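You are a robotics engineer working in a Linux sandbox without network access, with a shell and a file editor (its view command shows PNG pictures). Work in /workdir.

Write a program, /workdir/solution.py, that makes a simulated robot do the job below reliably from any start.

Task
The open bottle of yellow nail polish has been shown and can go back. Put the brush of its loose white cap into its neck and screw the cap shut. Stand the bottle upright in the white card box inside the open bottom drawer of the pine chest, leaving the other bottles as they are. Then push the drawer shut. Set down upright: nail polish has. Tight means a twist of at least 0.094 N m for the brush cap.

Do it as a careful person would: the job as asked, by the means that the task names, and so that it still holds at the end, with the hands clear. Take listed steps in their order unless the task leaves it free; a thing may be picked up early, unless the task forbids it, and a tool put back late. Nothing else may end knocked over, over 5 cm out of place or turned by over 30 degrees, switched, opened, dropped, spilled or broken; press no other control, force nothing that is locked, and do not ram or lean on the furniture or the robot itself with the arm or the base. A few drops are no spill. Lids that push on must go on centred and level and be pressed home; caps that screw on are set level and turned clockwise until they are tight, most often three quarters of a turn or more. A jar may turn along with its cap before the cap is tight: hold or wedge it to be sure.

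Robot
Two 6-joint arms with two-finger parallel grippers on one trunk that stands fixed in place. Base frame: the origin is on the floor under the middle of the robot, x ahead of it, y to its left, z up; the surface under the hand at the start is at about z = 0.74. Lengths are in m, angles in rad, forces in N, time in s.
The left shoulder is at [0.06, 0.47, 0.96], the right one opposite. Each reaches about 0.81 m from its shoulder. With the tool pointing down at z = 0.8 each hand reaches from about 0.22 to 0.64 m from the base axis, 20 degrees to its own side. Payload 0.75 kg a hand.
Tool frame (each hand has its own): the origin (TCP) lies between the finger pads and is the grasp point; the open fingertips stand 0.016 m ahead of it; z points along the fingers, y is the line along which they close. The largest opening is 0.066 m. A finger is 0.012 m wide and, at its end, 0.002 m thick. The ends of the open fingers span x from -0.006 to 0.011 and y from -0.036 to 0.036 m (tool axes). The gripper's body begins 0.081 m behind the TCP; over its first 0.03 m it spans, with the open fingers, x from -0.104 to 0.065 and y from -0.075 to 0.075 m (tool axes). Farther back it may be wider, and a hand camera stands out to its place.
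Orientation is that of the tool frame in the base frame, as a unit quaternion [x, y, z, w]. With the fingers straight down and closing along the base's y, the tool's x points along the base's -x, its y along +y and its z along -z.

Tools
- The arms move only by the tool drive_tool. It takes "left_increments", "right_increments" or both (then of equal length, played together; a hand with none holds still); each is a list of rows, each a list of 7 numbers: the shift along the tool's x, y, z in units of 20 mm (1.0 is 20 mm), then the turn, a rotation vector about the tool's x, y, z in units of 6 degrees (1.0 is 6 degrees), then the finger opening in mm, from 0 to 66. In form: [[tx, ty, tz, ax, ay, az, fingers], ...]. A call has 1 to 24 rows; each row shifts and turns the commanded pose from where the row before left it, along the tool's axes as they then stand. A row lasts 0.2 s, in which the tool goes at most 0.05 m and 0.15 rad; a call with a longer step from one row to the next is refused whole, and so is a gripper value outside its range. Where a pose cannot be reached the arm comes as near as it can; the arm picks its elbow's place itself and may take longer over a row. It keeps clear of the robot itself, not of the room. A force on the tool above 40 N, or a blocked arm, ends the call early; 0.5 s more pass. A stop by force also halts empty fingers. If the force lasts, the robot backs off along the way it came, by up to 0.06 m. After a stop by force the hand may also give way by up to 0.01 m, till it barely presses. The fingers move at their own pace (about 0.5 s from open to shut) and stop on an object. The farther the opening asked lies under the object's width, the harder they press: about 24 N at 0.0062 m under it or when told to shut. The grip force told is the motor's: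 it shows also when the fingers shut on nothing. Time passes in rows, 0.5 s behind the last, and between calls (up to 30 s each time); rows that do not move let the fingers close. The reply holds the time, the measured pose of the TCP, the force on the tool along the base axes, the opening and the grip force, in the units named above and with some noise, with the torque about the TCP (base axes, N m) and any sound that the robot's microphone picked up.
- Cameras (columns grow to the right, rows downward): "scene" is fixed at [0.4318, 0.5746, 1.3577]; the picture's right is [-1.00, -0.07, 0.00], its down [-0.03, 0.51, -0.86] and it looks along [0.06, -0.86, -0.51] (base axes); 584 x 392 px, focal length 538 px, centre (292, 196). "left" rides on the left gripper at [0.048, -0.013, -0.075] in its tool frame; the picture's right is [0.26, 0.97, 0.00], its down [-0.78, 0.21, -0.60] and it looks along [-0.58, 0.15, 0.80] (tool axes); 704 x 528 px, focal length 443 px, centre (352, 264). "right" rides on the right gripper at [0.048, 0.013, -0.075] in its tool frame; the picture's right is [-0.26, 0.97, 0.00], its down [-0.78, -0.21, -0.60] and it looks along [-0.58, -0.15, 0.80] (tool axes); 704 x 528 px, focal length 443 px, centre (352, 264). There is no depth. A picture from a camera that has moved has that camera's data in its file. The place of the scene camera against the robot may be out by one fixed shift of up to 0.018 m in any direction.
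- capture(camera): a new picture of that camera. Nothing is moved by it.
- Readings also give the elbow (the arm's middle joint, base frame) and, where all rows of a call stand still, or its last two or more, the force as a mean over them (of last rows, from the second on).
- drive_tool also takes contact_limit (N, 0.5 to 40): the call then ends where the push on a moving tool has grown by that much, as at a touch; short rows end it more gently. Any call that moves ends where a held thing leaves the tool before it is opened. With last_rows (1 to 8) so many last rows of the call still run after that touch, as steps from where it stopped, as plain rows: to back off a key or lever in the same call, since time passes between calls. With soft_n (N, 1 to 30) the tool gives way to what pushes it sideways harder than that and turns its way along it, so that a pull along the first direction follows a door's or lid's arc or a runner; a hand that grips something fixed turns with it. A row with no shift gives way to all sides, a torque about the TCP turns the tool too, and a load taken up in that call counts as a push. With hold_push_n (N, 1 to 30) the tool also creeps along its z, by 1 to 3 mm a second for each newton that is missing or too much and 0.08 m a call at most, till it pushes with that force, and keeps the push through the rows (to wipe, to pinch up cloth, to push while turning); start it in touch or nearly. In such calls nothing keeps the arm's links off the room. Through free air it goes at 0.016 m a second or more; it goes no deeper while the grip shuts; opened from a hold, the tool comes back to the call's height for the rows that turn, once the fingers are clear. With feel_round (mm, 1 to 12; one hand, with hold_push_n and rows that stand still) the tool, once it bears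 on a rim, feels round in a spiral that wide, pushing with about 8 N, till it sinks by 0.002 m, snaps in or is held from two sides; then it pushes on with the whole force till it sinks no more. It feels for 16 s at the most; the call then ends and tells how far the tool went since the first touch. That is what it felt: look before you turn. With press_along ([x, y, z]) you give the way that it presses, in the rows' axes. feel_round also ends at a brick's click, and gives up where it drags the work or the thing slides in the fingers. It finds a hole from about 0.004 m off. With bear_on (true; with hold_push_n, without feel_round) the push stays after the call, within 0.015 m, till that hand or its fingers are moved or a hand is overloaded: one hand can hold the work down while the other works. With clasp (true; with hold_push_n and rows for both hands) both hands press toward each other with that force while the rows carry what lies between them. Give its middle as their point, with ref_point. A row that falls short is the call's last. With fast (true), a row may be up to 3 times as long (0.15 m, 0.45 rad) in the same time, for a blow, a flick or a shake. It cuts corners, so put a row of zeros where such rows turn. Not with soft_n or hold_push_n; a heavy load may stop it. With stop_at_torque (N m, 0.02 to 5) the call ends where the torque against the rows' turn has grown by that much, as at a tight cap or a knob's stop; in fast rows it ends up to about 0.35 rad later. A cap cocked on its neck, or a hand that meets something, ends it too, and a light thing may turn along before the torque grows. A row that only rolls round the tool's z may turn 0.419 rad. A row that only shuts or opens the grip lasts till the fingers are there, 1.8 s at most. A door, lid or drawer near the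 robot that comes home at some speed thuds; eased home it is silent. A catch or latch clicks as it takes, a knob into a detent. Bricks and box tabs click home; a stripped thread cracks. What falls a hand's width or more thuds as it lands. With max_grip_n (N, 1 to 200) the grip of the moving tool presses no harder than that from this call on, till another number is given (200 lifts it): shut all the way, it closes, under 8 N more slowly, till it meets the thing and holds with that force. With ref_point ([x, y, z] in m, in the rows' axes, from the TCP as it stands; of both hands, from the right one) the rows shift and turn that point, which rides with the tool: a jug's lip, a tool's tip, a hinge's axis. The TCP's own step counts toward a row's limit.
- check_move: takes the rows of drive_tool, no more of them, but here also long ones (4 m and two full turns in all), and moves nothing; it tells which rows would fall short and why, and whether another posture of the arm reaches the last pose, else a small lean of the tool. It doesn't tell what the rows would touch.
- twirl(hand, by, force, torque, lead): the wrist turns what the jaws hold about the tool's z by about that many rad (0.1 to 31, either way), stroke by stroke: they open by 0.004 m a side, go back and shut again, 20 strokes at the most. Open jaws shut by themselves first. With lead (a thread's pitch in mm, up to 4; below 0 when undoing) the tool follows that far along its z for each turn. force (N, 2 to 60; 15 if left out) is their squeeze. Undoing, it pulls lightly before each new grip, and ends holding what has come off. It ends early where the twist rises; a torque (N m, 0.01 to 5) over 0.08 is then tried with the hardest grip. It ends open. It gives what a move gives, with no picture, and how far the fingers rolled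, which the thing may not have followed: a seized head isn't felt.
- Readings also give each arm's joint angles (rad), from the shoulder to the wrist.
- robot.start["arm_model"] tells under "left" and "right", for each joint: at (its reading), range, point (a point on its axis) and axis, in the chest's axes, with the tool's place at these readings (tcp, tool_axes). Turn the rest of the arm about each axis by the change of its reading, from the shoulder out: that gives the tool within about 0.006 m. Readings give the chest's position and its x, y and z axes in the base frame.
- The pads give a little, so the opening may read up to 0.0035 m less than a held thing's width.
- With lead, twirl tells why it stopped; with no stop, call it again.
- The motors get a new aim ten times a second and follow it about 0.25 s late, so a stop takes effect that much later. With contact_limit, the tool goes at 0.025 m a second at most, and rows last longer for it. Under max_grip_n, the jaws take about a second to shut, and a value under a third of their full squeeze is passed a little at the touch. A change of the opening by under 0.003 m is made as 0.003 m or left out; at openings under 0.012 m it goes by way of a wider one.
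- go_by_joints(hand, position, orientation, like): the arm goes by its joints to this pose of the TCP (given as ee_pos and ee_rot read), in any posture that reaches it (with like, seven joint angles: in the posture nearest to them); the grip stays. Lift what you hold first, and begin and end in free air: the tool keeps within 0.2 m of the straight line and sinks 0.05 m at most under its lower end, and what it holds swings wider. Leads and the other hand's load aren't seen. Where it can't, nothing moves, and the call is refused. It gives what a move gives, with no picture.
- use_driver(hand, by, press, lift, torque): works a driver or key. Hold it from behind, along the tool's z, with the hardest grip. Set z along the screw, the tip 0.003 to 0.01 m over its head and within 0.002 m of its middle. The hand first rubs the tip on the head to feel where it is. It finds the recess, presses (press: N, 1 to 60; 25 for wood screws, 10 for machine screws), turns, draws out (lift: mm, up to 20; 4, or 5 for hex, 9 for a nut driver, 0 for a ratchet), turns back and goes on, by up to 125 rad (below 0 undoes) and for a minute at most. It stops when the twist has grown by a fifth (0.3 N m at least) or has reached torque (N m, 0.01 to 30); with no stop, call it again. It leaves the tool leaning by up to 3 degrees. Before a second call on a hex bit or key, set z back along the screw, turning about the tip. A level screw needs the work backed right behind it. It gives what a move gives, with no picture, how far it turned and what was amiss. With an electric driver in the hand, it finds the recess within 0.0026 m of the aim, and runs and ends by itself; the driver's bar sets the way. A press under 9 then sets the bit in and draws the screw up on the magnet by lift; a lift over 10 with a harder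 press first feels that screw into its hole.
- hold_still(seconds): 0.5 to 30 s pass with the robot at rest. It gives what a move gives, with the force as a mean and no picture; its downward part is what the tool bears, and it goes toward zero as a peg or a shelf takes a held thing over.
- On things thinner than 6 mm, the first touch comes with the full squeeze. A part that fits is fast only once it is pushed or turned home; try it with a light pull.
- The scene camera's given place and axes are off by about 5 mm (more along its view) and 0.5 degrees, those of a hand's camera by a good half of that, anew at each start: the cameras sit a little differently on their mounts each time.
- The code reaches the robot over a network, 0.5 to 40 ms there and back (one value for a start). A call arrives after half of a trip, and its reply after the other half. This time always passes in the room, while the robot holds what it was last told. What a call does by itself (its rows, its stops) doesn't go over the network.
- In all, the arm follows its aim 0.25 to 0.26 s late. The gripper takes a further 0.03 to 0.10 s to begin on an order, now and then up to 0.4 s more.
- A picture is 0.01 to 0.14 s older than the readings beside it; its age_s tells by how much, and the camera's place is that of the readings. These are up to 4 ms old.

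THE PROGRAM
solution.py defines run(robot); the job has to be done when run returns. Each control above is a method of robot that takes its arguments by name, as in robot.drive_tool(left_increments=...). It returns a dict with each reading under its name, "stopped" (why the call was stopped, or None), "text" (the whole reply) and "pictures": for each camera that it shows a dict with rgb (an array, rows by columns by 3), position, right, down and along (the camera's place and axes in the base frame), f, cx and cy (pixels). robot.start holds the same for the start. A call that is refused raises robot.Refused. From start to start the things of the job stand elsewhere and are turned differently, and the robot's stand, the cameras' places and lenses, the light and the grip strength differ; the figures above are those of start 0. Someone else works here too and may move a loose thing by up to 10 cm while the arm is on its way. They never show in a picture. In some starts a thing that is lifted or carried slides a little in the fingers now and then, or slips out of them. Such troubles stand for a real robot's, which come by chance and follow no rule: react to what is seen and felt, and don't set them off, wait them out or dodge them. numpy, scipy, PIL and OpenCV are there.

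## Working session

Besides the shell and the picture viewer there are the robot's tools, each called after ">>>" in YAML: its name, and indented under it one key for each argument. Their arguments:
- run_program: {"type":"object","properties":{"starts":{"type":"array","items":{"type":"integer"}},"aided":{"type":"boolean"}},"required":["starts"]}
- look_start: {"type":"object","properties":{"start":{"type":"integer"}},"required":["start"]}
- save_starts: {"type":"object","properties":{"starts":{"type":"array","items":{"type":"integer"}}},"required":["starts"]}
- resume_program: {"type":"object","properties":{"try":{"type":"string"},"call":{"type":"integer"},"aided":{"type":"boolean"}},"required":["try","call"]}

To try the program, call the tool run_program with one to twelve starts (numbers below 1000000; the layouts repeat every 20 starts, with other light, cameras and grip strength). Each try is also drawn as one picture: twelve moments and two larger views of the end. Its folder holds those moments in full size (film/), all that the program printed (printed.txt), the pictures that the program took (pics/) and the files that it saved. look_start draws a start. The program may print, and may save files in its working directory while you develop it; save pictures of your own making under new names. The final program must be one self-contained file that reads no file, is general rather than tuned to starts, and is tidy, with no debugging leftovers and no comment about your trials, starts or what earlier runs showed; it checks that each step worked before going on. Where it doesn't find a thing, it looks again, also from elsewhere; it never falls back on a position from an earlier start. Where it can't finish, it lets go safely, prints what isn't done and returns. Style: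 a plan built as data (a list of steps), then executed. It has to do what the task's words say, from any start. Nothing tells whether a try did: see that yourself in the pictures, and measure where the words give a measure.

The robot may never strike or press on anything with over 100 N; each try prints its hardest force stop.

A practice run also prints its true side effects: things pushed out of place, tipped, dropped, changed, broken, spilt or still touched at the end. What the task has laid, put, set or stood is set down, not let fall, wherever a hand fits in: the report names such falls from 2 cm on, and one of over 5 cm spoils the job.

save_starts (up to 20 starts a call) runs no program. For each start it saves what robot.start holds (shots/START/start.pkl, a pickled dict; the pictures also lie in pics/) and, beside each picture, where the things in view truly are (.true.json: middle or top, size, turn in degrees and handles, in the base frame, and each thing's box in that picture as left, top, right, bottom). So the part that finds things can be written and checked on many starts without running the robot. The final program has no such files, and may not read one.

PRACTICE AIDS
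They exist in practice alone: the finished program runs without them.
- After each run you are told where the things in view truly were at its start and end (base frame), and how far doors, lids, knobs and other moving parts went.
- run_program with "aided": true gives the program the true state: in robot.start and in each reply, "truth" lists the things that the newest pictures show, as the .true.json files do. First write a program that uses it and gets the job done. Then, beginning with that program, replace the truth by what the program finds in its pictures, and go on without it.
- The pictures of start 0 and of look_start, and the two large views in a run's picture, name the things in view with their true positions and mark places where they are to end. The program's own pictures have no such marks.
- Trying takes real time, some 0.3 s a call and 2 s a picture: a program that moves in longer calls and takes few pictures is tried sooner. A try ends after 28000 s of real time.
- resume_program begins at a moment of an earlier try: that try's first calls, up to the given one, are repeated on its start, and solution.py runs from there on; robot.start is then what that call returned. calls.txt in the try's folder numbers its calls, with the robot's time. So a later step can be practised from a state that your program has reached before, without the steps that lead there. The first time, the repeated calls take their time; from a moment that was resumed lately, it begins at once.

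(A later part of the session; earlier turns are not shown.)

```bash
cd /workdir && cat p2_things.py
```

```text
# ---------------------------------------------------------------- the things, and how they look

# The pose of the cap is at the middle of its top, that of the bottle at the middle of its foot, that of the box at the
# middle of its rim, and that of the drawer at the middle of its front's upper outer edge, with x into the chest.
SKIRT_LENGTH, STEM_LENGTH, CAP_LENGTH = 27.65, 47.4, 58.4
NECK_HEIGHT, LOOSE_HEIGHT, SHUT_HEIGHT = 50.0, 70.2, 67.4
CAP_RADIUS, BODY_HALF = 8.7, 13.0
BOX_DEPTH, BOX_HALF, FRONT_TOP = 34.0, np.array([30.2, 98.6]), TABLE + 186
CAP = np.vstack([ring(8.7, 0), ring(8.78, -SKIRT_LENGTH)])
BRUSH = np.vstack([ring(2.4, -SKIRT_LENGTH), ring(2.4, -CAP_LENGTH)])
POLISH = np.vstack([ring(half, z, 3.94) for half, z in
                    ((7.39, 9.6), (7.99, 11.6), (10.05, 22.0), (10.33, 31.4), (9.82, 34.3), (9.17, 36.1))])
GLASS = np.vstack([ring(12.9, 2.1, 6.55), ring(12.18, 37.7, 6.55)])
NECK = np.vstack([ring(6.08, 41.8), ring(6.01, 47.6)])
FRONT = block([0, 17.3], [-170, 170], [-148, 0])


def finger_clouds(opening):
    """Corners of the two fingers in the tool's frame."""
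    corners = np.array([[8.2, 0, 16], [-1.65, 0, 16], [8.2, 1.83, 16], [-1.65, 1.83, 16],
                        [20, 0, -44], [20, 27.7, -44], [-19.3, 4.8, -34], [-19.3, 23, -34]])
    return [(corners + [0, opening / 2, 0]) * [1, side, 1] for side in (-1, 1)]


def fingertips_outline(opening):
    edge = np.array([[12.11, 10.44, -4], [8.2, 1.83, 16], [8.2, 0, 16], [-1.65, 0, 16], [-8.72, 1.91, -4]])
    edges = [((edge + [0, opening / 2, 0]) * [1, side, 1])[::-side] for side in (-1, 1)]
    return lambda view, tool: joined(*[view.curve(place(tool, edge), 44, DARK_INSIDE) for edge in edges])


def cap_outline(view, pose):
    cloud = place(pose, CAP)
    return joined(view.silhouette(cloud, 72), view.curve(cloud[np.r_[:48, 0]], 36))


def body_outline(view, pose):
    return joined(view.silhouette(place(pose, POLISH), 60, YELLOW_INSIDE), view.silhouette(place(pose, GLASS), 60))


def bottle_outline(view, pose):
    return joined(body_outline(view, pose), view.silhouette(place(pose, NECK), 48))


def brush_cap_outline(view, pose):
    return joined(view.silhouette(place(pose, CAP), 72), view.silhouette(place(pose, BRUSH), 36))


def capped_outline(view, pose):
    foot = Pose(place(pose, [0, 0, -SHUT_HEIGHT - 0.5]), pose.axes)
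    return joined(view.silhouette(place(pose, CAP), 72), body_outline(view, foot))


def front_outline(view, pose):
    corners = place(pose, FRONT)
    hull = cv2.convexHull(view.pixels(corners).astype(np.float32), returnPoints=False).ravel()
    return joined(*[view.curve(corners[[a, b]], 20, PINE_INSIDE) for a, b in zip(hull, np.roll(hull, -1))])


def box_outline(view, pose):
    corners = np.array([[-1, -1, 0], [-1, 1, 0], [1, 1, 0], [1, -1, 0], [-1, -1, 0]])
    rims = place(pose, corners * [*BOX_HALF, 0]), place(pose, corners[::-1] * [*BOX_HALF - 2.1, 0])
    return joined(*[view.curve(rim[i:i + 2], 20, LIGHT_INSIDE) for rim in rims for i in range(4)])


def quarter_turns(pose):
    """The turns to try for the square bottle."""
    return [Pose(pose.at, pose.axes @ turn(UP * yaw)) for yaw in np.radians(np.arange(0, 90, 10))]


def lyings(at, length):
    """The turns to try for a cap that lies with the point `length` below its top at this place."""
    turns = [turn(UP * yaw) @ turn([0, np.pi / 2, 0]) for yaw in np.radians(np.arange(0, 360, 15))]
    return [Pose(at + axes[:, 2] * length, axes) for axes in turns]


def leanings(pose, angle):
    """The tilts to try for the round cap."""
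    return [Pose(pose.at, turn(angle * np.array([x, y, 0])) @ pose.axes) for x, y in ((0, 0), (1, 0), (-1, 0), (0, 1), (0, -1))]


def white(rgb):
    return rgb.min(-1)


def yellow(rgb):
    red, green, blue = np.moveaxis(rgb, -1, 0)
    return (green - blue - 1.5 * abs(red - green)) / (green + 20)


def patches(view, colour, z, front, count=5):
    """The most marked small patches of a colour on the table before the robot."""
    grid = np.stack(np.meshgrid(np.arange(140, 560, 2.0), np.arange(-320, 260, 2.0), [z]), -1)[:, :, 0]
    pixels, beside = view.pixels(grid), local(front, grid)
    level = ndimage.gaussian_filter(colour(view.sample(pixels)), 1.5)
    level -= ndimage.grey_opening(level, 19)
    level = ndimage.gaussian_filter(level, 2) * view.shows(pixels) * ((beside[..., 0] < 0) | (abs(beside[..., 1]) > 170))
    peaks = (level == ndimage.maximum_filter(level, 13)) & (level > 0)
    return grid[peaks][np.argsort(-level[peaks])[:count]]


def on_table(view, fit, height):
    """Of a thing seen from afar the direction is surer than the distance."""
    if fit.pose is None or abs(fit.pose.at[2] - TABLE - height) > 30:
        return NOTHING
    return Fit(Pose(view.at_height(view.pixels(fit.pose.at), TABLE + height), fit.pose.axes), fit.score)


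def find_cap(view, front):
    return best(on_table(view, spot(view, cap_outline, [upright(at + UP * 12)], 10, 10, 0.03), CAP_LENGTH)
                for at in patches(view, white, TABLE + CAP_LENGTH - 12, front))


def find_bottle(view, front):
    return best(on_table(view, spot(view, body_outline, quarter_turns(upright(at - UP * 24)), 10, 10, 0.03), 0)
                for at in patches(view, yellow, TABLE + 24, front, 2))


def find_fallen_cap(view, front):
    return best(on_table(view, spot(view, brush_cap_outline, lyings(at, 14), 8, 6, 0.03, 0.2), CAP_RADIUS)
                for at in patches(view, white, TABLE + CAP_RADIUS, front))


def find_fallen_bottle(view, front):
    return best(on_table(view, spot(view, capped_outline, lyings(at, 44), 8, 6, 0.03, 0.2), BODY_HALF)
                for at in patches(view, yellow, TABLE + BODY_HALF, front, 2))


def find_front(view):
    rows = [[upright([x, y, FRONT_TOP], yaw) for x, yaw in block(range(360, 600, 20), (-0.08, 0, 0.08))] for y in range(-400, -90, 25)]
    return best(spot_front(view, search(view, front_outline, poses, block(*[range(-12, 13, 3)] * 2, [0]), 4)[0]) for poses in rows)


def spot_front(view, guess):
    return refine(view, front_outline, guess, [20, 20, 10, 0.05, 0.05, 0.1], (20, 14, 10, 6, 4, 3, 2))


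def find_box(view, front):
    poses = [Pose(place(front, [x, y, -90]), front.axes @ turn(UP * yaw))
             for x, y, yaw in block((60, 85), range(-60, 61, 20), np.arange(-0.18, 0.19, 0.03))]
    return spot_box(view, search(view, box_outline, poses, block(*[range(-13, 14)] * 2, [0]))[0])


def spot_box(view, guess):
    return best(refine(view, box_outline, Pose(place(guess, shift), guess.axes), [10, 10, 6, 0.01, 0.01, 0.05], (4, 3, 3, 2, 2))
                for shift in block((-4, 0, 4), range(-21, 22, 3), [0]))


def free_place(view, box):
    """The middle of the longest bare stretch of the box's floor, in the box's frame, and the stretch's length."""
    along = np.arange(8 - BOX_HALF[1], BOX_HALF[1] - 8, 1.0)
    grid = np.stack(np.meshgrid(np.arange(-16, 17, 1.0), along, [-BOX_DEPTH]), -1)[:, :, 0]
    floor = np.log(view.sample(view.pixels(place(box, grid))) + 30)
    busy = np.abs(ndimage.gaussian_filter(floor, (1, 1, 0)) - ndimage.gaussian_filter(floor, (4, 4, 0)))[:, 3:-3].max((1, 2))
    room = ndimage.distance_transform_edt(np.r_[False, busy < 0.08, False])[1:-1]
    return np.array([0, along[np.argmax(room)], -BOX_DEPTH]), 2 * room.max()
```

```bash
cd /workdir && cat p3_arm.py p4_skills.py
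```

```text
# ---------------------------------------------------------------- the arms

JOINTS = [0, 1, 3, 4, 5, 6]
SHOULDER, ROLL = np.eye(6)[[1, 5]]
GRIP_FORCE, WIDE_OPEN = 24, 66.0
LEAST_BEND = 0.72                           # at a straighter elbow the joints' friction reads as a great force


class Stopped(Trouble):
    """The robot ended a move early."""


class Chain:
    """Kinematics of one arm."""

    def __init__(self, start, hand):
        model, origin = start["arm_model"][hand], np.array(start["chest position"]) * 1000
        self.rest, self.axes = np.array(model["at"])[JOINTS], unit(np.array(model["axis"])[JOINTS])
        self.points = np.array(model["point"])[JOINTS] * 1000 + origin
        self.low, self.high = np.array(model["range"])[JOINTS].T
        self.tool = Pose(np.array(model["tcp"]) * 1000 + origin, Rotation.from_matrix(np.transpose(model["tool_axes"])).as_matrix())

    def forward(self, q):
        """The tool's pose and its Jacobian."""
        link, axes, points = upright([0, 0, 0]), [], []
        for axis, point, step in zip(self.axes, self.points, turn(self.axes * (q - self.rest)[:, None])):
            axes.append(link.axes @ axis)
            points.append(place(link, point))
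            link = Pose(place(link, point - step @ point), link.axes @ step)
        tool = compose(link, self.tool)
        return tool, np.vstack([np.cross(axes, tool.at - points).T, np.transpose(axes)])

    def inverse(self, goal, q):
        """The joint angles near `q` for a pose, and by how much they miss it."""
        weight = np.array([1, 1, 1, 200, 200, 200.0])
        for _ in range(40):
            tool, jac = self.forward(q)
            miss, jac = difference(goal, tool) * weight, jac * weight[:, None]
            if abs(miss).max() < 0.01:
                break
            step = np.linalg.solve(jac.T @ jac + np.eye(6), jac.T @ miss)
            q = np.clip(q + step * min(1, 0.3 / abs(step).max()), self.low, self.high)
        return q, np.linalg.norm(miss)


class Arm:
    """One arm. A joint moves only once its command leads it enough to beat its friction; the leads are learnt and fed forward.

    `skew` turns the tool's axes as they are read into those that the pictures show.
    """

    LEAD = np.array([[-3.5, 3.5], [-32, 6], [-10, 10], [-6, 6], [-7, 4], [-5, 5]]) * 1e-3
    PLAY = np.array([2.2, 12, 6.5, 4.5, 4, 6]) * 1e-3
    RISK = np.array([0.15, 0.5, 0.25, 0.2, 0.15, 0.2]) ** 2
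    STIFFNESS = np.array([150, 150, 150, 20, 20, 10]) * 1e3

    def __init__(self, robot, hand):
        self.robot, self.hand, self.chain = robot, hand, Chain(robot.start, hand)
        self.skew, self.lead, self.opening = np.eye(3), self.LEAD.copy(), WIDE_OPEN
        self.read(robot.start)
        self.aim, self.adrift, self.fell_short = self.reading, True, False
        camera = View(robot.start["pictures"][hand]).camera
        self.lens = Pose(local(self.tool, camera.at), self.chain.tool.axes.T @ camera.axes)

    def call(self, control, **arguments):
        try:
            reply = getattr(self.robot, control)(**arguments)
        except self.robot.Refused as refusal:
            raise Trouble(f"the {self.hand} hand's move was refused: {refusal}") from None
        self.read(reply)
        self.fell_short = f"{self.hand} hand out of reach" in reply["text"]
        if reply["stopped"] or self.fell_short:
            self.aim, self.adrift = self.reading, True
        if reply["stopped"]:
            raise Stopped(reply["stopped"])

    def read(self, reply):
        at, axes, angles, width, force, torque = (np.array(reply[f"{self.hand}_{name}"]) for name in
                                                  ("ee_pos", "ee_rot", "joint angles", "grip_width", "ft_force", "torque"))
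        self.reading = Pose(at * 1000, Rotation.from_quat(axes).as_matrix())
        self.q = self.chain.inverse(self.reading, angles[JOINTS])[0]
        self.width, self.force, self.twist = float(width) * 1000, force, -torque @ self.reading.axes[:, 2]

    @property
    def tool(self):
        return Pose(self.reading.at, self.skew @ self.reading.axes)

    @property
    def yaw(self):
        return wrap(heading(self.tool.axes[:, 1]) - np.pi / 2)

    @property
    def grips(self):
        return self.opening == 0 and self.width > 10

    @property
    def sideways(self):
        return self.reading.axes[2, 2] > -0.5

    def bearing(self, at):
        return heading(at - self.chain.points[0])

    def distance(self, at):
        return np.hypot(*(at - self.chain.points[0])[:2])

    def resting(self, q):
        """The command that holds the joints at `q`."""
        return q + self.lead.mean(1)

    def pushing(self, q, force):
        """The command that holds the joints at `q` while the tool pushes with this force."""
        return self.resting(q) + self.chain.forward(q)[1][:3].T @ force / self.STIFFNESS

    def swing(self, q):
        """Go to these joint angles in one move, which also makes the commanded pose known."""
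        aim = self.chain.forward(self.resting(q))[0]
        self.call("go_by_joints", hand=self.hand, position=(aim.at / 1000).tolist(), like=np.insert(q, 2, 0.0).tolist(),
                  orientation=Rotation.from_matrix(aim.axes).as_quat().tolist())
        self.aim, self.adrift = aim, False

    def drive(self, rows, **options):
        for i in range(0, len(rows), 24):
            increments = [[*np.ravel(row).tolist(), self.opening] for row in rows[i:i + 24]]
            self.call("drive_tool", **{f"{self.hand}_increments": increments}, **options)
            if self.fell_short:
                return

    def send(self, commands):
        """Command these joint angles one after another."""
        if self.adrift:
            with suppress(Trouble):
                self.swing(self.q)
        rows, aim = [], self.aim
        for q in commands:
            start, aim = aim, self.chain.forward(q)[0]
            shift, spin = local(start, aim.at), rotvec(start.axes.T @ aim.axes)
            count = int(max(np.linalg.norm(shift) / 45, np.linalg.norm(spin) / 0.145)) + 1
            rows += [np.array([shift @ turn(spin * i / count) / 20, np.degrees(spin) / 6]) / count for i in range(count)]
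        self.aim = aim
        self.drive(rows)
        check(np.linalg.norm(aim.at - self.reading.at) < 45, f"the {self.hand} hand does not follow")

    def fingers(self, opening):
        self.opening = float(opening)
        self.drive(np.zeros((3, 6)), max_grip_n=GRIP_FORCE)

    def from_above(self, goal):
        """Rough joint angles for a pose with the fingers down."""
        bearing, side = self.bearing(goal.at), np.sign(self.chain.axes[0, 2])
        return np.array([side * bearing, 0.5, 1.2, 0, 1.4, side * wrap(bearing - heading(goal.axes[:, 1]) + np.pi / 2)])

    def solve(self, goal, like=None):
        """Joint angles for a pose. Where it is too far off, the fingers lean outward as little as will do."""
        bearing, axes = self.bearing(goal.at), self.skew.T @ goal.axes
        for tilt in np.arange(0, 0.6, 0.025):
            leaning = Pose(goal.at, turn(tilt * np.array([np.sin(bearing), -np.cos(bearing), 0])) @ axes)
            for seed in (self.q, self.from_above(goal)) if like is None else (np.array(like, float),):
                q, miss = self.chain.inverse(leaning, seed)
                if miss < 0.3 and q[2] > LEAST_BEND:
                    return q
        raise Trouble(f"the {self.hand} hand does not reach {np.round(goal.at)}")

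    def glide(self, goal, pace=25):
        """Go along a straight line, `pace` mm a row."""
        start, q0, q1 = self.reading.at, self.q, self.solve(goal)
        count = int(max(np.linalg.norm(goal.at - start) / pace, abs(q1 - q0).max() / 0.13)) + 1
        path = [q0]
        for part in np.arange(1, count + 1) / count:
            q = q0 + (q1 - q0) * part
            path.append(self.chain.inverse(Pose(start + (goal.at - start) * part, self.chain.forward(q)[0].axes), q)[0])
        steps = np.diff(path, axis=0)
        commands = [q + self.lead_for(step * count) for q, step in zip(path, [steps[0], *steps])]
        self.send(commands + commands[-1:] * 2 + [self.resting(q1)])
        self.learn(np.where(abs(steps[-1]) > 0.002, steps[-1], 0), 0.5 * np.clip(q1 - self.q, -self.PLAY, self.PLAY))

    def shift(self, by, pace=25):
        self.glide(Pose(self.tool.at + by, self.tool.axes), pace)

    def roll(self, q, angle, force=(0, 0, 0)):
        """Turn the wrist alone, from the joint angles `q` on; clockwise is positive."""
        path = q + np.linspace(0, angle, int(abs(angle) / 0.14) + 2)[:, None] * ROLL
        self.send([self.pushing(step, np.array(force, float)) for step in [*path, path[-1]]])
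        return path[-1]

    def dip(self, depth):
        """Lower the tool by the shoulder alone. The other joints stick, so its way is a known arc."""
        q, step = self.q, SHOULDER * depth / self.distance(self.reading.at)
        others = self.chain.inverse(self.aim, q)[0]
        path = [q + step * part + self.lead_for(step) for part in (0, 0.25, 0.5, 0.75, 1, 1, 1)] + [self.resting(q + step)]
        self.send([np.where(SHOULDER, command, others) for command in path])
        self.learn(step, 0.5 * np.clip(q + step - self.q, -self.PLAY, self.PLAY))

    def slant(self, point):
        """The way of a point that rides with the tool, for each mm of a dip."""
        shift, spin = (self.chain.forward(self.q)[1] @ SHOULDER).reshape(2, 3)
        way = shift + np.cross(spin, point - self.reading.at)
        return way / -way[2]

    def lead_for(self, step):
        return np.where(abs(step) > 0.001, self.lead[range(6), (step > 0).astype(int)], self.lead.mean(1))

    def learn(self, step, change):
        self.lead[range(6), (step > 0).astype(int)] += (step != 0) * change * (not self.fell_short)
        self.lead = np.clip(self.lead, self.LEAD - 3 * self.PLAY[:, None], self.LEAD + 3 * self.PLAY[:, None])

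    def settle(self, goal, across=0.5, along=1.5, degrees=0.7, beyond=0.0, way=-UP):
        """Nudge as few joints as will do, until the tool is within these bounds of the pose.

        The bounds are for the point `beyond` the grasp point, and across and along a `way` down.
        """
        goal, gauge = self.chain.forward(self.solve(goal))[0], np.eye(6)
        gauge[:3, 3:] = np.cross(np.eye(3), goal.axes[:, 2] * beyond).T
        gauge[:2] += np.outer(way[:2], gauge[2])
        gauge /= np.r_[across, across, along, np.radians([degrees, degrees, 3 * degrees])][:, None]
        for _ in range(10):
            miss = gauge @ difference(goal, self.reading)
            if max(np.hypot(*miss[:2]), abs(miss[2]), np.hypot(*miss[3:5]), abs(miss[5])) < 1:
                return
            q, jac, choices = self.q, gauge @ self.chain.forward(self.q)[1], []
            for used in block(*[(0, 1)] * 6)[1:]:
                step = used * np.linalg.lstsq(jac * used, miss, rcond=1e-4)[0]
                choices.append((((jac @ step - miss) ** 2).sum() / 4 + self.RISK @ used, step))
            step = min(choices, key=lambda choice: choice[0])[1]
            self.send([q + step + self.lead_for(np.sign(step))] * 3 + [self.resting(q + step)])
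            if self.fell_short:
                return
            short = q + step - self.q
            harder = np.sign(step) * (0.2 * self.PLAY + np.minimum(abs(step), 0.4 * self.PLAY))
            self.learn(step, np.where(short * step > 0.7 * step ** 2, harder, 0.6 * np.clip(short, -self.PLAY, self.PLAY)))

    def move(self, goal, pace=10, **bounds):
        if np.linalg.norm(goal.at - self.tool.at) > 6 or abs(self.solve(goal) - self.q).max() > 0.05:
            self.glide(goal, pace)
        self.settle(goal, **bounds)

    def look(self):
        self.call("hold_still", seconds=0.5)
        view = View(self.robot.capture(camera=self.hand)["pictures"][self.hand])
        view.tool = Pose(self.tool.at, self.skew @ view.camera.axes @ self.lens.axes.T)
        view.camera = compose(view.tool, self.lens)
        return view

    def beyond_fingers(self, view):
        for cloud in finger_clouds(self.width):
            view.screen(place(view.tool, cloud))
        return view

    def correct(self, rotation, pose):
        """Add to the skew; gives a pose that has just been seen as it is then."""
        self.skew = rotation @ self.skew
        return Pose(self.tool.at + rotation @ (pose.at - self.tool.at), rotation @ pose.axes)

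    def level(self, pose):
        """Learn the skew from a thing that stands upright."""
        return self.correct(righting(pose), pose)


# ---------------------------------------------------------------- seeing and handling

CAP_GRIP, BODY_GRIP = 10.0, 33.0            # the grasp point, below the cap's top and above the bottle's foot
CAP_OPENING, BODY_OPENING = 44, 52
HOVER = TABLE + 125                         # from here up the gripper's body passes over the drawer
REACH = 570                                 # from the shoulder, for a hand that holds the cap upright over the bottle
PLATE = upright([0, 0, TABLE]), (180, 800, 97)    # the robot's own base, with the margin that the arms keep from it
OFFER, SIDE = np.array([300.0, 0, 980]), 1.4      # where the left hand is offered the bottle, and the side it comes from
PARK = {"left": Pose(np.array([280.0, 310, 990]), down(0.6)), "right": Pose(np.array([300.0, -300, 1050]), down(1.57, -0.2))}


class Job:
    """The arms, and what is known of the things."""

    def __init__(self, robot):
        self.arms = self.left, self.right = Arm(robot, "left"), Arm(robot, "right")
        self.worker = self.right            # the hand that has the cap in its care
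        self.front = self.box = self.berth = self.cap = self.bottle = self.stood = None
        self.held = None                    # the cap's pose in that hand, while it is there
        self.capped = self.aloft = self.tight = False


def sure(fit, name, score=0.55):
    check(fit.score > score, f"the {name} is not seen where it should be")
    return fit.pose


def raised(pose, by):
    return Pose(pose.at + UP * by, pose.axes)


def see_cap(job, view, slack, deep=6, tilt=0.0):
    guesses = leanings(job.cap, tilt) if tilt else [job.cap]
    job.cap = sure(spot(view, cap_outline, guesses, slack, deep, 0.1, 1e-4), "cap", 0.6)
    view.screen(place(job.cap, CAP))


def see_held_cap(job, view):
    job.cap = compose(view.tool, job.held)
    see_cap(job, view, 6, 5, 0.12)
    job.held = relative(view.tool, job.cap)
    view.screen(place(job.cap, BRUSH))


def see_bottle(job, arm, view, slack, deep=5, any_turn=False, tilt=0.003):
    guesses = quarter_turns(job.bottle) if any_turn else [job.bottle]
    job.bottle = sure(spot(arm.beyond_fingers(view), bottle_outline, guesses, slack, deep, tilt), "bottle", 0.5)


def see_capped_bottle(job, arm, view, deep=5):
    """Find the bottle under the cap that has just been seen; gives the height of the two together."""
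    job.bottle = Pose(place(job.cap, [0, 0, -LOOSE_HEIGHT]), job.cap.axes)
    see_bottle(job, arm, view, 3 + deep / 2, deep, any_turn=True, tilt=0.01)
    return local(job.bottle, job.cap.at)[2]


def see_on_table(job, arm, slack):
    """Look at the bottle that stands on the table, and at its cap if that is on or in the hand. The bottle shows the true upright."""
    view, deep, wide = arm.look(), 5 + slack / 4, slack > 15
    job.bottle = upright(job.bottle.at, heading(job.bottle.axes[:, 0]))
    if arm.grips:
        see_held_cap(job, view)
    elif job.capped:
        job.cap = upright(job.bottle.at + UP * (LOOSE_HEIGHT + 3))
        see_cap(job, view, slack, deep + 3, 0.12)
        job.bottle = Pose(job.cap.at - UP * (LOOSE_HEIGHT + 3), job.bottle.axes)
        slack, deep = 10, 8
    see_bottle(job, arm, view, slack, deep, any_turn=True, tilt=0.1 if wide or not job.capped else 0.01)
    if wide or not job.capped:
        check(lean(job.bottle) < 15, "the bottle leans")
        cap = relative(job.bottle, job.cap)
        job.bottle = arm.level(job.bottle)
        if arm.grips or job.capped:
            job.cap = compose(job.bottle, cap)


def hand_cloud(opening):
    """Points on the outside of the gripper, in the tool's frame."""
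    sections = [block(xs, np.array([-1, 1]) * (opening / 2 + y), [z]) for xs, y, z in
                (((-2, 8), 2, 16), ((-9, 12), 10, -4), ((-16, 16), 19, -24), ((-21, 21), 23, -40), ((-25, 25), 26, -60))]
    parts = [block(xs, ys, (z, z - 25, z - 50)) for xs, ys, z in
             (((-26, 0, 26), range(-75, 76, 15), -79), ((-38, 38), (-30, 0, 30), -88), ((50, 66), (-21, 0, 21), -72),
              (range(-120, -40, 15), (-25, 0, 25), -95))]
    return np.vstack(sections + parts)


def gap(points, solids):
    """How far the points keep from these boxes; below 0 if they reach into one."""
    beyond = np.vstack([abs(local(pose, points)) - half for pose, half in solids])
    return (np.linalg.norm(beyond.clip(0), axis=1) + beyond.max(1).clip(max=0)).min()


def drawer_and_knob(job):
    return [(compose(job.front, upright([150, 0, -100])), (150, 170, 100)), (compose(job.front, upright([-20, 0, -56])), 21)]


def room(job, tool, opening, others=()):
    """How far a hand at this pose keeps from the drawer, the robot's base and other things that stand on the table."""
    standing = [(upright([*thing.at[:2], TABLE]), (14, 14, CAP_LENGTH)) for thing in others]
    return gap(place(tool, hand_cloud(opening)), [*drawer_and_knob(job), PLATE, *standing])


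def free_yaw(job, arm, at, opening, others=(), square_to=None, near=None):
    """The hand's turn that leaves it most room at a place, if need be with the fingers square to a thing."""
    def merit(yaw):
        askew = 0 if square_to is None else abs(wrap(yaw - heading(square_to.axes[:, 0]), np.pi / 2))
        clear = room(job, Pose(at, down(yaw)), opening, others)
        return min(clear, 30) + 5 * min(clear, 6) - abs(yaw - arm.bearing(at)) - 30 * askew
    return max((yaw for yaw in arm.bearing(at) + np.arange(-2.8, 2.81, 0.04) if near is None or abs(wrap(yaw - near)) < 0.6), key=merit)


def rise(arm, z=HOVER):
    if arm.tool.at[2] < z - 5:
        arm.shift(UP * (z - arm.tool.at[2]), pace=10)


def hover(arm, at, yaw):
    rise(arm)
    arm.glide(Pose(np.array([*at[:2], HOVER]), down(yaw)))


def park(arm):
    if arm.sideways:
        fingers = arm.tool.axes[:, 2]
        arm.shift(-70 * fingers, pace=15)
        arm.shift(-70 * fingers + 60 * UP)
        arm.swing(arm.solve(PARK[arm.hand], like=arm.from_above(PARK[arm.hand])))
    elif np.linalg.norm(arm.tool.at - PARK[arm.hand].at) > 20:
        rise(arm)
        arm.glide(PARK[arm.hand], pace=40)


def look_from(job, arm, at, yaw, pitch=0.0):
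    park(job.left if arm is job.right else job.right)
    arm.glide(Pose(np.array(at, float), down(yaw, pitch)), pace=40)
    view = arm.beyond_fingers(arm.look())
    if arm.grips:
        view.screen(place(compose(view.tool, job.held), np.vstack([CAP, GLASS - UP * SHUT_HEIGHT if job.aloft else BRUSH])))
    return view


def release(job, arm, opening):
    arm.fingers(opening)
    if arm is job.worker:
        job.held = None


def carry_cap(job, arm, top, spin=0.0):
    """The tool's pose that has the held cap upright, turned by `spin`, with its top at this place."""
    axes = turn(UP * spin) @ righting(compose(arm.tool, job.held)) @ arm.tool.axes
    return Pose(top - axes @ job.held.at, axes)


def grip_cap(job, arm, yaw, pitch=0.0, standing=False):
    """Close in on the cap from above, or from around it, and grip it. A cap that stands free shows the true upright."""
    for above in [40] * int(arm.tool.at[2] > job.cap.at[2] + 20) + [0] * 4:
        goal = Pose(place(job.cap, [0, 0, -CAP_GRIP]) + UP * above, down(yaw, pitch))
        arm.move(goal, **({"across": 2, "along": 4, "degrees": 1.5} if above else {}))
        see_cap(job, arm.look(), 8)
        if standing:
            check(lean(job.cap) < 6, "the cap leans")
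            job.cap = arm.level(job.cap)
        miss = local(arm.tool, place(job.cap, [0, 0, -CAP_GRIP]))
        if np.hypot(*miss[:2]) < 0.9 and abs(miss[2]) < 2.2:
            break
    check(np.hypot(*miss[:2]) < 2.5, "the fingers do not line up with the cap")
    job.worker, job.held = arm, relative(arm.tool, job.cap)
    arm.fingers(0)
    check(15 < arm.width < 19, f"the fingers have closed to {arm.width:.1f} mm, not on the cap")


def see_both(job, arm):
    view = arm.look()
    see_held_cap(job, view)
    see_bottle(job, arm, view, 4)


def over_rim(job, length):
    """From the middle of the neck's rim to the point of the cap that is `length` below its top."""
    return place(job.cap, [0, 0, -length]) - place(job.bottle, [0, 0, NECK_HEIGHT])


def line_up(job, arm, length, way, allowed):
    """Bring that point of the held cap just over the rim, so that it goes in on this way down, unless it is in already."""
    for _ in range(4):
        apart = over_rim(job, length)
        print('  gate', length, apart, 'miss', (apart + way * apart[2])[:2])
        if apart[2] < -1.2 or (apart[2] < 4.5 and np.linalg.norm(apart + way * apart[2]) < allowed):
            return
        top = place(job.bottle, [0, 0, NECK_HEIGHT]) - 2.5 * way + UP * length
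        arm.move(carry_cap(job, arm, top), pace=4, across=0.7 * allowed, along=1.8, degrees=1, beyond=length - CAP_GRIP, way=way)
        see_both(job, arm)


def move_bottle(job, arm, to):
    """Lift the bottle a little by its body and stand it at another place."""
    others = [] if job.capped or job.held else [job.cap]
    park(job.left if arm is job.right else job.right)
    arm.fingers(BODY_OPENING)
    hover(arm, job.bottle.at, free_yaw(job, arm, job.bottle.at + UP * BODY_GRIP, BODY_OPENING, others, job.bottle))
    for slack, height in (40, 85), (8, BODY_GRIP):
        see_on_table(job, arm, slack)
        at = np.maximum(job.bottle.at, [PLATE[1][0] + 28, -np.inf, -np.inf])
        yaw = free_yaw(job, arm, at + UP * BODY_GRIP, BODY_OPENING, others, job.bottle, near=arm.yaw)
        arm.move(Pose(at + UP * height, down(yaw)), across=1.2, degrees=1.5)
    arm.fingers(0)
    check(22 < arm.width < 35, f"the fingers have closed to {arm.width:.1f} mm, not on the bottle")
    start, way = arm.tool, np.array([*(to - job.bottle.at)[:2], 0])
    arm.move(raised(start, 12), pace=4, across=3, along=3, degrees=2)
    arm.glide(Pose(start.at + way + UP * 12, start.axes), pace=10)
    arm.move(Pose(start.at + way + UP * 2, start.axes), pace=4, across=3, degrees=1.5)
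    arm.shift(-UP * 3, pace=2)
    arm.fingers(BODY_OPENING)
    arm.glide(raised(arm.tool, 50), pace=10)
    job.bottle = Pose(job.bottle.at + way, job.bottle.axes)
    see_on_table(job, arm, 8)


def open_place(job, arms, others=()):
    """The nearest place for the bottle that these arms reach with ease and where a hand can turn all round."""
    places = [at for at in block(range(240, 350, 10), range(-130, 50, 10), [job.bottle.at[2]])
              if is_open(job, at, 15) and all(arm.distance(at) < REACH - 10 for arm in arms)
              and all(np.hypot(*(thing.at - at)[:2]) > 70 for thing in others)]
    check(places, "there is no open place on the table")
    return min(places, key=lambda at: np.linalg.norm(at - job.bottle.at))


def is_open(job, at, spare=0):
    margins = gap([at + UP * 170], drawer_and_knob(job)) - 145, at[0] - PLATE[1][0] - 52, 130 - abs(job.right.distance(at) - 430)
    return min(margins) > spare


def set_down(job, arm):
    """Lower whatever a hand holds onto the table, a lifted bottle where it stood before, and let go."""
    if arm.grips:
        height = BODY_GRIP if arm.width > 21 else (SHUT_HEIGHT if job.capped else CAP_LENGTH) - CAP_GRIP
        if arm.sideways:
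            height = 20
            park(arm)
        if job.aloft:
            rise(arm, FRONT_TOP + 80)
            arm.glide(Pose(np.array([*job.stood[:2], FRONT_TOP + 80]), down(arm.yaw)))
        arm.shift(UP * min(0, TABLE + height - arm.tool.at[2]), pace=5)
    if arm.opening == 0:
        release(job, arm, BODY_OPENING)


def withdraw(job):
    """Bring the hands back up from whatever they were at. Only a cap that is off the bottle is kept."""
    if job.left.grips and job.right.grips:
        job.left.fingers(WIDE_OPEN)
    for arm in sorted(job.arms, key=lambda arm: arm.grips):
        if job.capped or not (arm.grips and arm.width < 21):
            set_down(job, arm)
        if arm.sideways or job.aloft:
            park(arm)
        rise(arm)
    job.aloft = False
```

```bash
cd /workdir && cat p5_steps.py; cat dev.py
```

```text
# ---------------------------------------------------------------- the steps

def get_ready(job):
    """Park the hands, and find from their own fingertips where their cameras sit."""
    for arm in job.arms:
        arm.fingers(WIDE_OPEN)
        for aside in 0, -50, 50:
            arm.glide(Pose(PARK[arm.hand].at + [aside, 0, 0], PARK[arm.hand].axes), pace=40)
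            view = arm.look()
            fit = refine(view, fingertips_outline(arm.width), view.tool, [9, 9, 9, 1e-5, 1e-5, 1e-5], (30, 20, 10, 5, 3, 2))
            if fit.score > 0.6:
                break
        arm.lens = Pose(local(sure(fit, "fingertip"), view.camera.at), arm.lens.axes)


def find_drawer(job):
    """Two looks at the drawer's front tell its place, and the skew of the right hand."""
    arm = job.right
    for viewpoint in ((340, -430, 1120), 1.2), ((390, -330, 1100), 1.57, -0.2), ((330, -260, 1100), 0.0, -0.1):
        fit = find_front(look_from(job, arm, *viewpoint))
        if fit.score > 0.88:
            break
    job.front, looks = arm.level(sure(fit, "drawer", 0.8)), []
    for along in -130, 20:
        view = look_from(job, arm, place(job.front, [-70, along, 140]), 1.57)
        job.front = arm.level(sure(spot_front(view, job.front), "drawer", 0.8))
        looks.append((arm.tool.at, job.front.at - arm.tool.at))
    (first, seen_first), (second, seen_second) = looks
    job.front = arm.correct(turn(UP * wrap(heading(second - first) - heading(seen_first - seen_second))), job.front)


def survey_box(job):
    """Gives the view in which the card box was found."""
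    for x, y in (55, -70), (65, -40), (45, -100):
        view = look_from(job, job.right, place(job.front, [x, y, 115]), 1.57, -0.05)
        view.screen(place(job.front, FRONT))
        fit = find_box(view, job.front)
        if fit.score > 0.7:
            break
    job.box = sure(fit, "card box", 0.6)
    return view


def find_berth(job):
    view = survey_box(job)
    job.berth, length = free_place(view, job.box)
    check(length > 45, "there is no free place in the card box")


def find_things(job):
    """Find the bottle on the table, and its cap unless that is in a hand."""
    viewpoints = [(job.right, (300, -170, 1050), 1.57, -0.2), (job.right, (270, -120, 1020), 0.6, -0.1),
                  (job.right, (330, -90, 1000), 2.6, -0.1), (job.right, (300, -330, 1060), 1.57, -0.3),
                  (job.right, (290, -40, 1000), 1.57, -0.1), (job.left, (300, 220, 1030), -1.57, -0.2)]
    withdraw(job)
    cap = bottle = NOTHING
    for arm, *viewpoint in viewpoints:
        view = look_from(job, arm, *viewpoint)
        bottle = best([bottle, find_bottle(view, job.front)])
        cap = Fit(job.cap, 1.0) if job.held else best([cap, find_cap(view, job.front)])
        if cap.score > 0.8 and bottle.score > 0.65:
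            break
    job.cap, job.bottle = sure(cap, "cap", 0.7), sure(bottle, "bottle")
    job.capped = not job.held and np.hypot(*(job.cap.at - job.bottle.at)[:2]) < 19


def fetch_bottle(job):
    """Choose the hand for the cap. If the bottle is too far for it, the other hand brings the bottle nearer."""
    if job.capped:
        return
    if not job.held:
        job.worker = min(job.arms, key=lambda arm: (arm.distance(job.cap.at) > 595, arm.distance(job.bottle.at) > REACH, arm is job.left))
    helper = job.left if job.worker is job.right else job.right
    if job.worker.distance(job.bottle.at) > REACH:
        move_bottle(job, helper, open_place(job, job.arms, [] if job.held else [job.cap]))
    park(helper)


def pick_up_cap(job):
    arm = job.worker
    if job.capped or job.held:
        return
    yaw = free_yaw(job, arm, job.cap.at - UP * CAP_GRIP, CAP_OPENING, [job.bottle])
    arm.fingers(CAP_OPENING)
    hover(arm, job.cap.at, yaw)
    see_cap(job, arm.look(), 40, 15, 0.1)
    check(lean(job.cap) < 15, "the cap leans")
    job.cap = arm.level(job.cap)
    grip_cap(job, arm, yaw, standing=True)
    rise(arm)
    see_held_cap(job, arm.look())


def insert_brush(job):
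    arm = job.worker
    if job.capped:
        return
    hover(arm, job.bottle.at, free_yaw(job, arm, job.bottle.at + UP * (LOOSE_HEIGHT - CAP_GRIP), CAP_OPENING))
    see_on_table(job, arm, 40)
    arm.move(carry_cap(job, arm, job.bottle.at + UP * (NECK_HEIGHT + CAP_LENGTH + 12)), across=2, along=3, degrees=1.5)
    see_on_table(job, arm, 12)
    for length in CAP_LENGTH, STEM_LENGTH:
        for _ in range(4):
            if over_rim(job, length)[2] > -1.2:
                line_up(job, arm, length, arm.slant(job.bottle.at + UP * NECK_HEIGHT), 0.7)
                arm.dip(over_rim(job, length)[2].clip(0) + 4.5)
                see_both(job, arm)
                print('  gate dipped', length, over_rim(job, length))
        check(over_rim(job, length)[2] < -1.2, "the brush catches on the neck")


def seat_cap(job):
    """Hold the cap right over the neck and let it slide onto the thread. If it lodges higher up, take it again."""
    arm = job.worker
    if not job.held:
        arm = job.right if job.right.distance(job.bottle.at) < REACH else job.left
        park(job.left if arm is job.right else job.right)
        arm.fingers(CAP_OPENING)
        hover(arm, job.bottle.at, free_yaw(job, arm, job.cap.at - UP * CAP_GRIP, CAP_OPENING))
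        see_on_table(job, arm, 40)
    for _ in range(5):
        if job.held:
            line_up(job, arm, SKIRT_LENGTH, -UP, 0.5)
            print('  gate drop', over_rim(job, SKIRT_LENGTH))
            release(job, arm, CAP_OPENING)
            job.capped = True
            see_on_table(job, arm, 6)
        cap = relative(job.bottle, job.cap)
        if cap.at[2] < LOOSE_HEIGHT + 2.5 and lean(cap) < 4.5:
            return
        print('Lodged', cap.at, lean(cap))
        grip_cap(job, arm, arm.yaw)
        see_both(job, arm)
    raise Trouble("the cap does not settle on the thread")


def make_room(job):
    """Move the bottle to where the right hand can turn all round it."""
    arm = job.right if job.right.distance(job.bottle.at) < REACH else job.left
    if not is_open(job, job.bottle.at):
        move_bottle(job, arm, open_place(job, {arm, job.right}))
    park(job.left)


def screw_down(job):
    """Turn the cap under a light press, stroke by stroke, until the thread has drawn it well down."""
    arm, press = job.right, -UP * 8
    yaw = arm.bearing(job.cap.at) + 2.8
    if np.hypot(*(arm.tool.at - job.cap.at)[:2]) > 8 or arm.tool.at[2] > HOVER - 10:
        arm.fingers(CAP_OPENING)
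        hover(arm, job.cap.at, yaw)
        see_on_table(job, arm, 40)
    for _ in range(4):
        grip_cap(job, arm, yaw)
        arm.send([arm.pushing(arm.q, press * part) for part in (0.5, 1, 1)])
        arm.roll(arm.q, 5.6, press)
        arm.send([arm.pushing(arm.q, press * part) for part in (0.5, 0, 0)])
        view = arm.look()
        see_held_cap(job, view)
        if see_capped_bottle(job, arm, view) < LOOSE_HEIGHT - 0.9:
            return
        release(job, arm, CAP_OPENING)
    raise Trouble("the cap does not screw down")


def hold_out(job):
    """Lift the bottle by its cap and offer it, upright and square, to the left hand."""
    arm = job.right
    if job.left.opening == 0:
        job.left.fingers(WIDE_OPEN)
    park(job.left)
    if not job.aloft:
        job.stood = arm.tool.at
        arm.move(raised(arm.tool, 15), pace=4, across=5, along=4, degrees=2)
        view = arm.look()
        see_held_cap(job, view)
        job.capped = False
        check(see_capped_bottle(job, arm, view, 16) < LOOSE_HEIGHT + 2, "the bottle has not come up with the cap")
        job.capped = job.aloft = True
        rise(arm)
    for _ in range(3):
        spin = wrap(2.3 - arm.yaw)
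        spin -= wrap(heading(job.bottle.axes[:, 0]) + spin - SIDE, np.pi / 2)
        arm.move(carry_cap(job, arm, OFFER, spin), pace=25, across=3, along=4, degrees=1)
        view = arm.look()
        see_held_cap(job, view)
        see_capped_bottle(job, arm, view)
        if lean(job.cap) < 2.5 and abs(wrap(heading(job.bottle.axes[:, 0]) - SIDE, np.pi / 2)) < 0.1:
            return


def hold_body(job):
    """The left hand takes the bottle's body from the side. It learns its skew from where the right hand has the bottle."""
    def beside(distance, above=0, aside=0):
        return Pose(place(upright(job.bottle.at, SIDE), [6 + distance, aside, 18 + above]), down(SIDE, -np.pi / 2))

    def sight(slack, deep, tilt):
        guesses = leanings(upright(job.bottle.at, SIDE), tilt)
        return spot(arm.beyond_fingers(arm.look()), body_outline, guesses, slack, deep, tilt)

    arm = job.left
    arm.fingers(WIDE_OPEN)
    arm.skew = np.eye(3)
    arm.swing(arm.solve(beside(140, 60), like=(0.4, 0.3, 2.2, -1.4, -1.4, -2.5)))
    for aside in 0, 35, -35:
        arm.move(beside(100, 25, aside), across=4, along=4, degrees=2)
        fit = sight(65, 20, 0.1)
        if fit.score > 0.7:
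            break
    seen, wrist = sure(fit, "bottle"), place(arm.tool, [0, 0, -170])
    job.bottle = arm.correct(turn(np.cross(unit(seen.at - wrist), unit(job.bottle.at - wrist))), seen)
    for distance, above in (70, 15), (30, 0):
        arm.move(beside(distance, above), across=3, along=3, degrees=1.5)
        job.bottle = arm.level(sure(sight(14, 12, 0.06), "bottle"))
    arm.move(beside(0), across=0.8, degrees=1)
    arm.fingers(0)
    if not 23 < arm.width < 27:
        arm.fingers(WIDE_OPEN)
        raise Trouble("the left fingers have not closed on the bottle's sides")


def tighten(job):
    """Turn on until the twist stays well above the wrist's own friction: then the cap is tight, and the fingers slip on it."""
    arm, stride = job.right, 0.12
    for _ in range(3):
        if job.tight:
            return
        release(job, arm, CAP_OPENING)
        q, idle, twists = arm.roll(arm.q, -2.9 - arm.q[5]), [], []
        for _ in range(5):
            q = arm.roll(q, stride)
            idle.append(arm.twist)
        see_cap(job, arm.look(), 8)
        grip_cap(job, arm, arm.yaw)
        q = arm.q
        while q[5] < 2.9 and not job.tight:
            q = arm.roll(q, stride)
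            twists.append(arm.twist - np.mean(idle))
            job.tight = any(len(twists) >= count and np.median(twists[-count:]) > least for count, least in ((3, 0.14), (9, 0.1)))
    check(job.tight, "the cap does not get tight")


def take_back(job):
    """Grip the cap afresh, turned as the box needs it and leaning out for reach, and let the left hand go."""
    arm = job.right
    release(job, arm, CAP_OPENING)
    see_cap(job, arm.look(), 8)
    grip_cap(job, arm, np.pi, -0.1)
    job.left.fingers(WIDE_OPEN)


def stand_in_box(job):
    def over(height):
        return carry_cap(job, arm, place(job.box, job.berth) + UP * (SHUT_HEIGHT + height), wrap(np.pi - arm.yaw))

    arm = job.right
    park(job.left)
    view = arm.look()
    see_held_cap(job, view)
    check(see_capped_bottle(job, arm, view) < SHUT_HEIGHT + 1.5, "the cap is not shut")
    rise(arm, over(160).at[2])
    for height in 160, 90, 45, 10:
        if height > 50:
            arm.glide(over(height), pace=20)
        else:
            arm.move(over(height), pace=6, across=2, along=2.5, degrees=1.2)
        view = arm.look()
        see_held_cap(job, view)
        arm.beyond_fingers(view).screen(place(job.cap, GLASS - UP * SHUT_HEIGHT))
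        fit = spot_box(view, job.box) if height > 20 else NOTHING
        if fit.score > 0.55:
            job.box = fit.pose
        elif height > 100:
            survey_box(job)
            arm.glide(over(height), pace=20)
    arm.glide(over(-2), pace=2)
    release(job, arm, 30)
    job.aloft = False


def check_berth(job):
    arm, foot = job.right, place(job.box, job.berth)
    for height in 50, 90:
        job.cap = upright(foot + UP * SHUT_HEIGHT)
        arm.glide(Pose(job.cap.at + UP * height, arm.tool.axes), pace=5)
        fit = spot(arm.look(), cap_outline, [job.cap], 12, 8, 0.08, 1e-4)
        if fit.score > 0.6 and lean(fit.pose) < 6 and all(abs((fit.pose.at - job.cap.at) @ job.box.axes) < [15, 20, 8]):
            return rise(arm, FRONT_TOP + 70)
    raise Trouble("the bottle does not stand in the box")


def shut_drawer(job):
    """Push on the front beside the knob, a little at a time, until it has held the hand up twice at the same place."""
    def push_to(places):
        path = [arm.chain.inverse(Pose(start + way * along, arm.skew.T @ axes), arm.q)[0] for along in places]
        arm.send([q + arm.lead_for(np.sign(path[-1] - path[0])) for q in path])
        return places[-1]

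    arm, way = job.right, job.front.axes[:, 0]
    axes, start = down(heading(way), 1.4), place(job.front, [-45, -65, -45])
    if not arm.sideways:
        arm.glide(Pose(place(job.front, [-110, -60, 90]), down(0)), pace=40)
        arm.fingers(0)
        arm.swing(arm.solve(Pose(start - way * 30 + UP * 120, axes), like=(0.6, 0.6, 2.5, 0.8, -1.4, 0)))
        arm.move(Pose(start, axes), across=3, along=3, degrees=2)
    pushed, forces, stops = (arm.tool.at - start) @ way, [], [-np.inf]
    for _ in range(200):
        try:
            pushed = push_to(pushed + np.arange(1, 5) * (0.25 if stops[-1] - 2 < pushed < stops[-1] + 4 else 0.8))
            forces.append(-arm.force @ way)
            if len(forces) < 30 or forces[-1] < np.median(forces[-20:]) + 5:
                continue
        except Stopped:
            pushed += 2
        if pushed < stops[-1] + 4:
            return check(pushed > 100, "the drawer sticks")
        stops.append(pushed)
        pushed = push_to((arm.tool.at - start) @ way - np.arange(6))
    raise Trouble("the drawer does not come to its stop")


def clear_hands(job):
    for arm in job.arms:
        park(arm)
        arm.fingers(WIDE_OPEN)


# ---------------------------------------------------------------- the plan

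def always(job):
    return True


def never(job):
    return False


def right_has_bottle(job):
    return job.aloft and job.right.grips


def left_has_bottle(job):
    return job.aloft and job.left.grips


# After a setback the work is taken up again at the last step, up to the failed one, that can start from how things are.
Step = namedtuple("Step", "name act can_restart")
PLAN = [
    Step("get the hands ready", get_ready, always),
    Step("find the drawer", find_drawer, always),
    Step("find a place in the card box", find_berth, always),
    Step("find the bottle and its cap", find_things, always),
    Step("bring the bottle within reach", fetch_bottle, never),
    Step("pick up the cap", pick_up_cap, never),
    Step("put the brush into the neck", insert_brush, never),
    Step("set the cap on the neck", seat_cap, never),
    Step("make room around the bottle", make_room, never),
    Step("screw the cap down", screw_down, never),
    Step("lift the bottle", hold_out, right_has_bottle),
    Step("hold the bottle with the left hand", hold_body, never),
    Step("tighten the cap", tighten, left_has_bottle),
    Step("take the bottle back", take_back, left_has_bottle),
    Step("stand the bottle in the card box", stand_in_box, right_has_bottle),
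    Step("see that the bottle stands in the box", check_berth, always),
    Step("push the drawer shut", shut_drawer, always),
    Step("take the hands away", clear_hands, always),
]
SETBACKS_A_STEP = 3


def take_stock(job):
    reply = job.left.robot.hold_still(seconds=0.5)
    for arm in job.arms:
        arm.read(reply)
        arm.adrift, arm.lead = True, arm.LEAD.copy()
    if not job.worker.grips:
        job.held = None


def give_up(job, steps):
    print("Not done: " + "; ".join(step.name for step in steps))
    for _ in range(2):
        try:
            withdraw(job)
            set_down(job, job.worker)
            return clear_hands(job)
        except Trouble as trouble:
            print(f"Could not let go: {trouble}")
            take_stock(job)


def execute(job, index=0):
    setbacks = Counter()
    while index < len(PLAN):
        step = PLAN[index]
        try:
            step.act(job)
            index += 1
        except Trouble as trouble:
            print(f"Could not {step.name}: {trouble}")
            take_stock(job)
            setbacks[step.name] += 1
            if setbacks[step.name] > SETBACKS_A_STEP:
                return give_up(job, PLAN[index:])
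            while not PLAN[index].can_restart(job):
                index -= 1
    print("The bottle is shut tight and stands in the card box, and the drawer is shut.")


def run(robot):
    execute(Job(robot))


# ======== dev harness
import pickle,sys,io,traceback
np.set_printoptions(precision=1,suppress=True,linewidth=220)
LOG=[];NCALL=[0];SPY=[None];CUR=[''];CLOCK=[0]
import builtins
_OUT=[]
def print(*a,**k):
    if not _OUT: _OUT.append(open('dev.txt','w'))
    builtins.print(*a,file=_OUT[0],flush=True)
    if str(a[0])[:1].isalpha(): builtins.print(*a)
def truth(T,name):
    o=[o for o in T or [] if o['name']==name and 'centre' in o and o['size'][2]<0.06 and (o['centre'][0]<460e-3 and abs(o['centre'][1])<0.3 and o['centre'][2]<.8 or o['centre'][2]>.86 or o['centre'][0]<.42 and abs(o['centre'][1])<0.3)]
    return o[0] if o else None
def tr(T): return ' '.join('%s%s y%s t%s'%(n,(np.array(o['centre'])*1000).astype(int),o['yaw'],o['tilt']) for n,o in(('B',truth(T,'nail polish bottle')),('C',truth(T,'brush cap'))) if o)
_look=Arm.look
def look(s):
    v=_look(s);r=s.robot.last;v.truth=r.get('truth');pic=dict(r['pictures'][s.hand]);pic['rgb']=cv2.imencode('.png',pic['rgb'])[1].tobytes();v.fits=[]
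    LOG.append(dict(tag=f'{CUR[0]}.{len(LOG)}',hand=s.hand,pic=pic,pos=v.camera.at,axes=v.camera.axes,tool=v.tool.axes,tcp=v.tool.at,E=s.skew,truth=v.truth,width=s.width,q=s.q,cam=s.lens.at,fits=v.fits))
    print(f' look {len(LOG)-1} call {NCALL[0]} {s.hand[0]}',s.tool.at,'yaw %.0f w %.1f skew'%(np.degrees(s.yaw),s.width),np.degrees(rotvec(s.skew)),'F',s.force,'Tz %.2f G %.0f'%(s.twist,s.robot.grip[s.hand]),'|',tr(v.truth))
    return v
Arm.look=look
def logged(fn):
    depth=[0]
    def g(view,outline,guess,*a,**k):
        depth[0]+=1;INSIDE[0]+=1
        try: f=fn(view,outline,guess,*a,**k)
        finally: depth[0]-=1;INSIDE[0]-=1
        if hasattr(view,'fits') and not INSIDE[0]:
            n=outline.__name__.split('_')[0].replace('body','bottle');view.fits.append((n,tuple(f.pose),f.score,view.pixels(outline(view,f.pose)[0]),tuple(guess[0] if isinstance(guess,list) else guess)))
            if f.score>(.55 if n in('box','front') else .45 if 'find' in CUR[0] else 0): print(f'   {n} {f.score:.2f}',f.pose.at,'rel',local(view.tool,f.pose.at),'lean %.1f yaw %.0f'%(lean(f.pose),np.degrees(heading(f.pose.axes[:,0]))))
        return f
    return g
INSIDE=[0];refine=logged(refine);spot=logged(spot)
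_settle=Arm.settle
def settle(s,goal,*a,**k):
    n=NCALL[0];e=goal.at-s.tool.at;_settle(s,goal,*a,**k);print('  settle',NCALL[0]-n,e,'->',goal.at-s.tool.at,(s.lead.ravel()*1000).round().astype(int))
Arm.settle=settle
_roll=Arm.roll
def roll(s,*a,**k):
    q=_roll(s,*a,**k);print('  roll lag %.0f Tz %.2f w %.1f'%(1000*(q[5]-s.q[5]),s.twist,s.width),s.force,tr(s.robot.last.get('truth')));return q
Arm.roll=roll
class Spy:
    def __init__(s,r): s.r=r;s.start=r.start;s.Refused=r.Refused;s.last=r.start;s.grip={'left':0,'right':0}
    def __getattr__(s,n):
        def f(**k):
            NCALL[0]+=1;s.last=getattr(s.r,n)(**k);CLOCK[0]=s.last.get('clock',CLOCK[0])
            for h in s.grip: s.grip[h]=s.last.get(h+'_grasp_force',s.grip[h])
            if CUR[0]=='shut_drawer' and 'right_ft_force' in s.last: print('  push',np.array(s.last['right_ee_pos'])*1000,s.last['right_ft_force'])
            if s.last.get('stopped'): print('STOP',s.last['stopped'][:250])
            for l in s.last['text'].split('\n'):
                if 'out of reach' in l: print('SHORT',CUR[0],l[-100:])
                if 'sound' in l or 'heard' in l: print('SOUND',l)
            return s.last
        return f
class Pk(pickle.Pickler):
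    def persistent_id(s,o):
        if isinstance(o,Spy): return 'robot'
        if isinstance(o,type) and o in(Job,Arm,Chain,Pose,Fit): return o.__name__
class Un(pickle.Unpickler):
    def persistent_load(s,n): return SPY[0] if n=='robot' else globals()[n]
def wrapped(i,step):
    def act(job):
        CUR[0]=step.act.__name__;print(f'== {i} {step.name}: call {NCALL[0]} t {CLOCK[0]}')
        with open(f'job{NCALL[0]}.pkl','wb') as f: Pk(f).dump((i,job))
        return step.act(job)
    return step._replace(act=act)
PLAN=[wrapped(i,s) for i,s in enumerate(PLAN)]
_run=run
def run(robot):
    SPY[0]=Spy(robot)
    try:
        if RESUME:
            NCALL[0]=int(RESUME[1]);i,job=Un(open(f'/workdir/runs/{RESUME[0]}/job{RESUME[1]}.pkl','rb')).load()
            for a in job.arms: a.adrift=True;a.fell_short=False;a.read(robot.start);a.aim=a.reading
            execute(job,i)
        else: _run(SPY[0])
    except Exception: print('CRASH in',CUR[0],''.join(traceback.format_exc().splitlines(True)[-7:]))
    finally: pickle.dump(LOG,open('log.pkl','wb'));print('END call',NCALL[0],'t',CLOCK[0])
```

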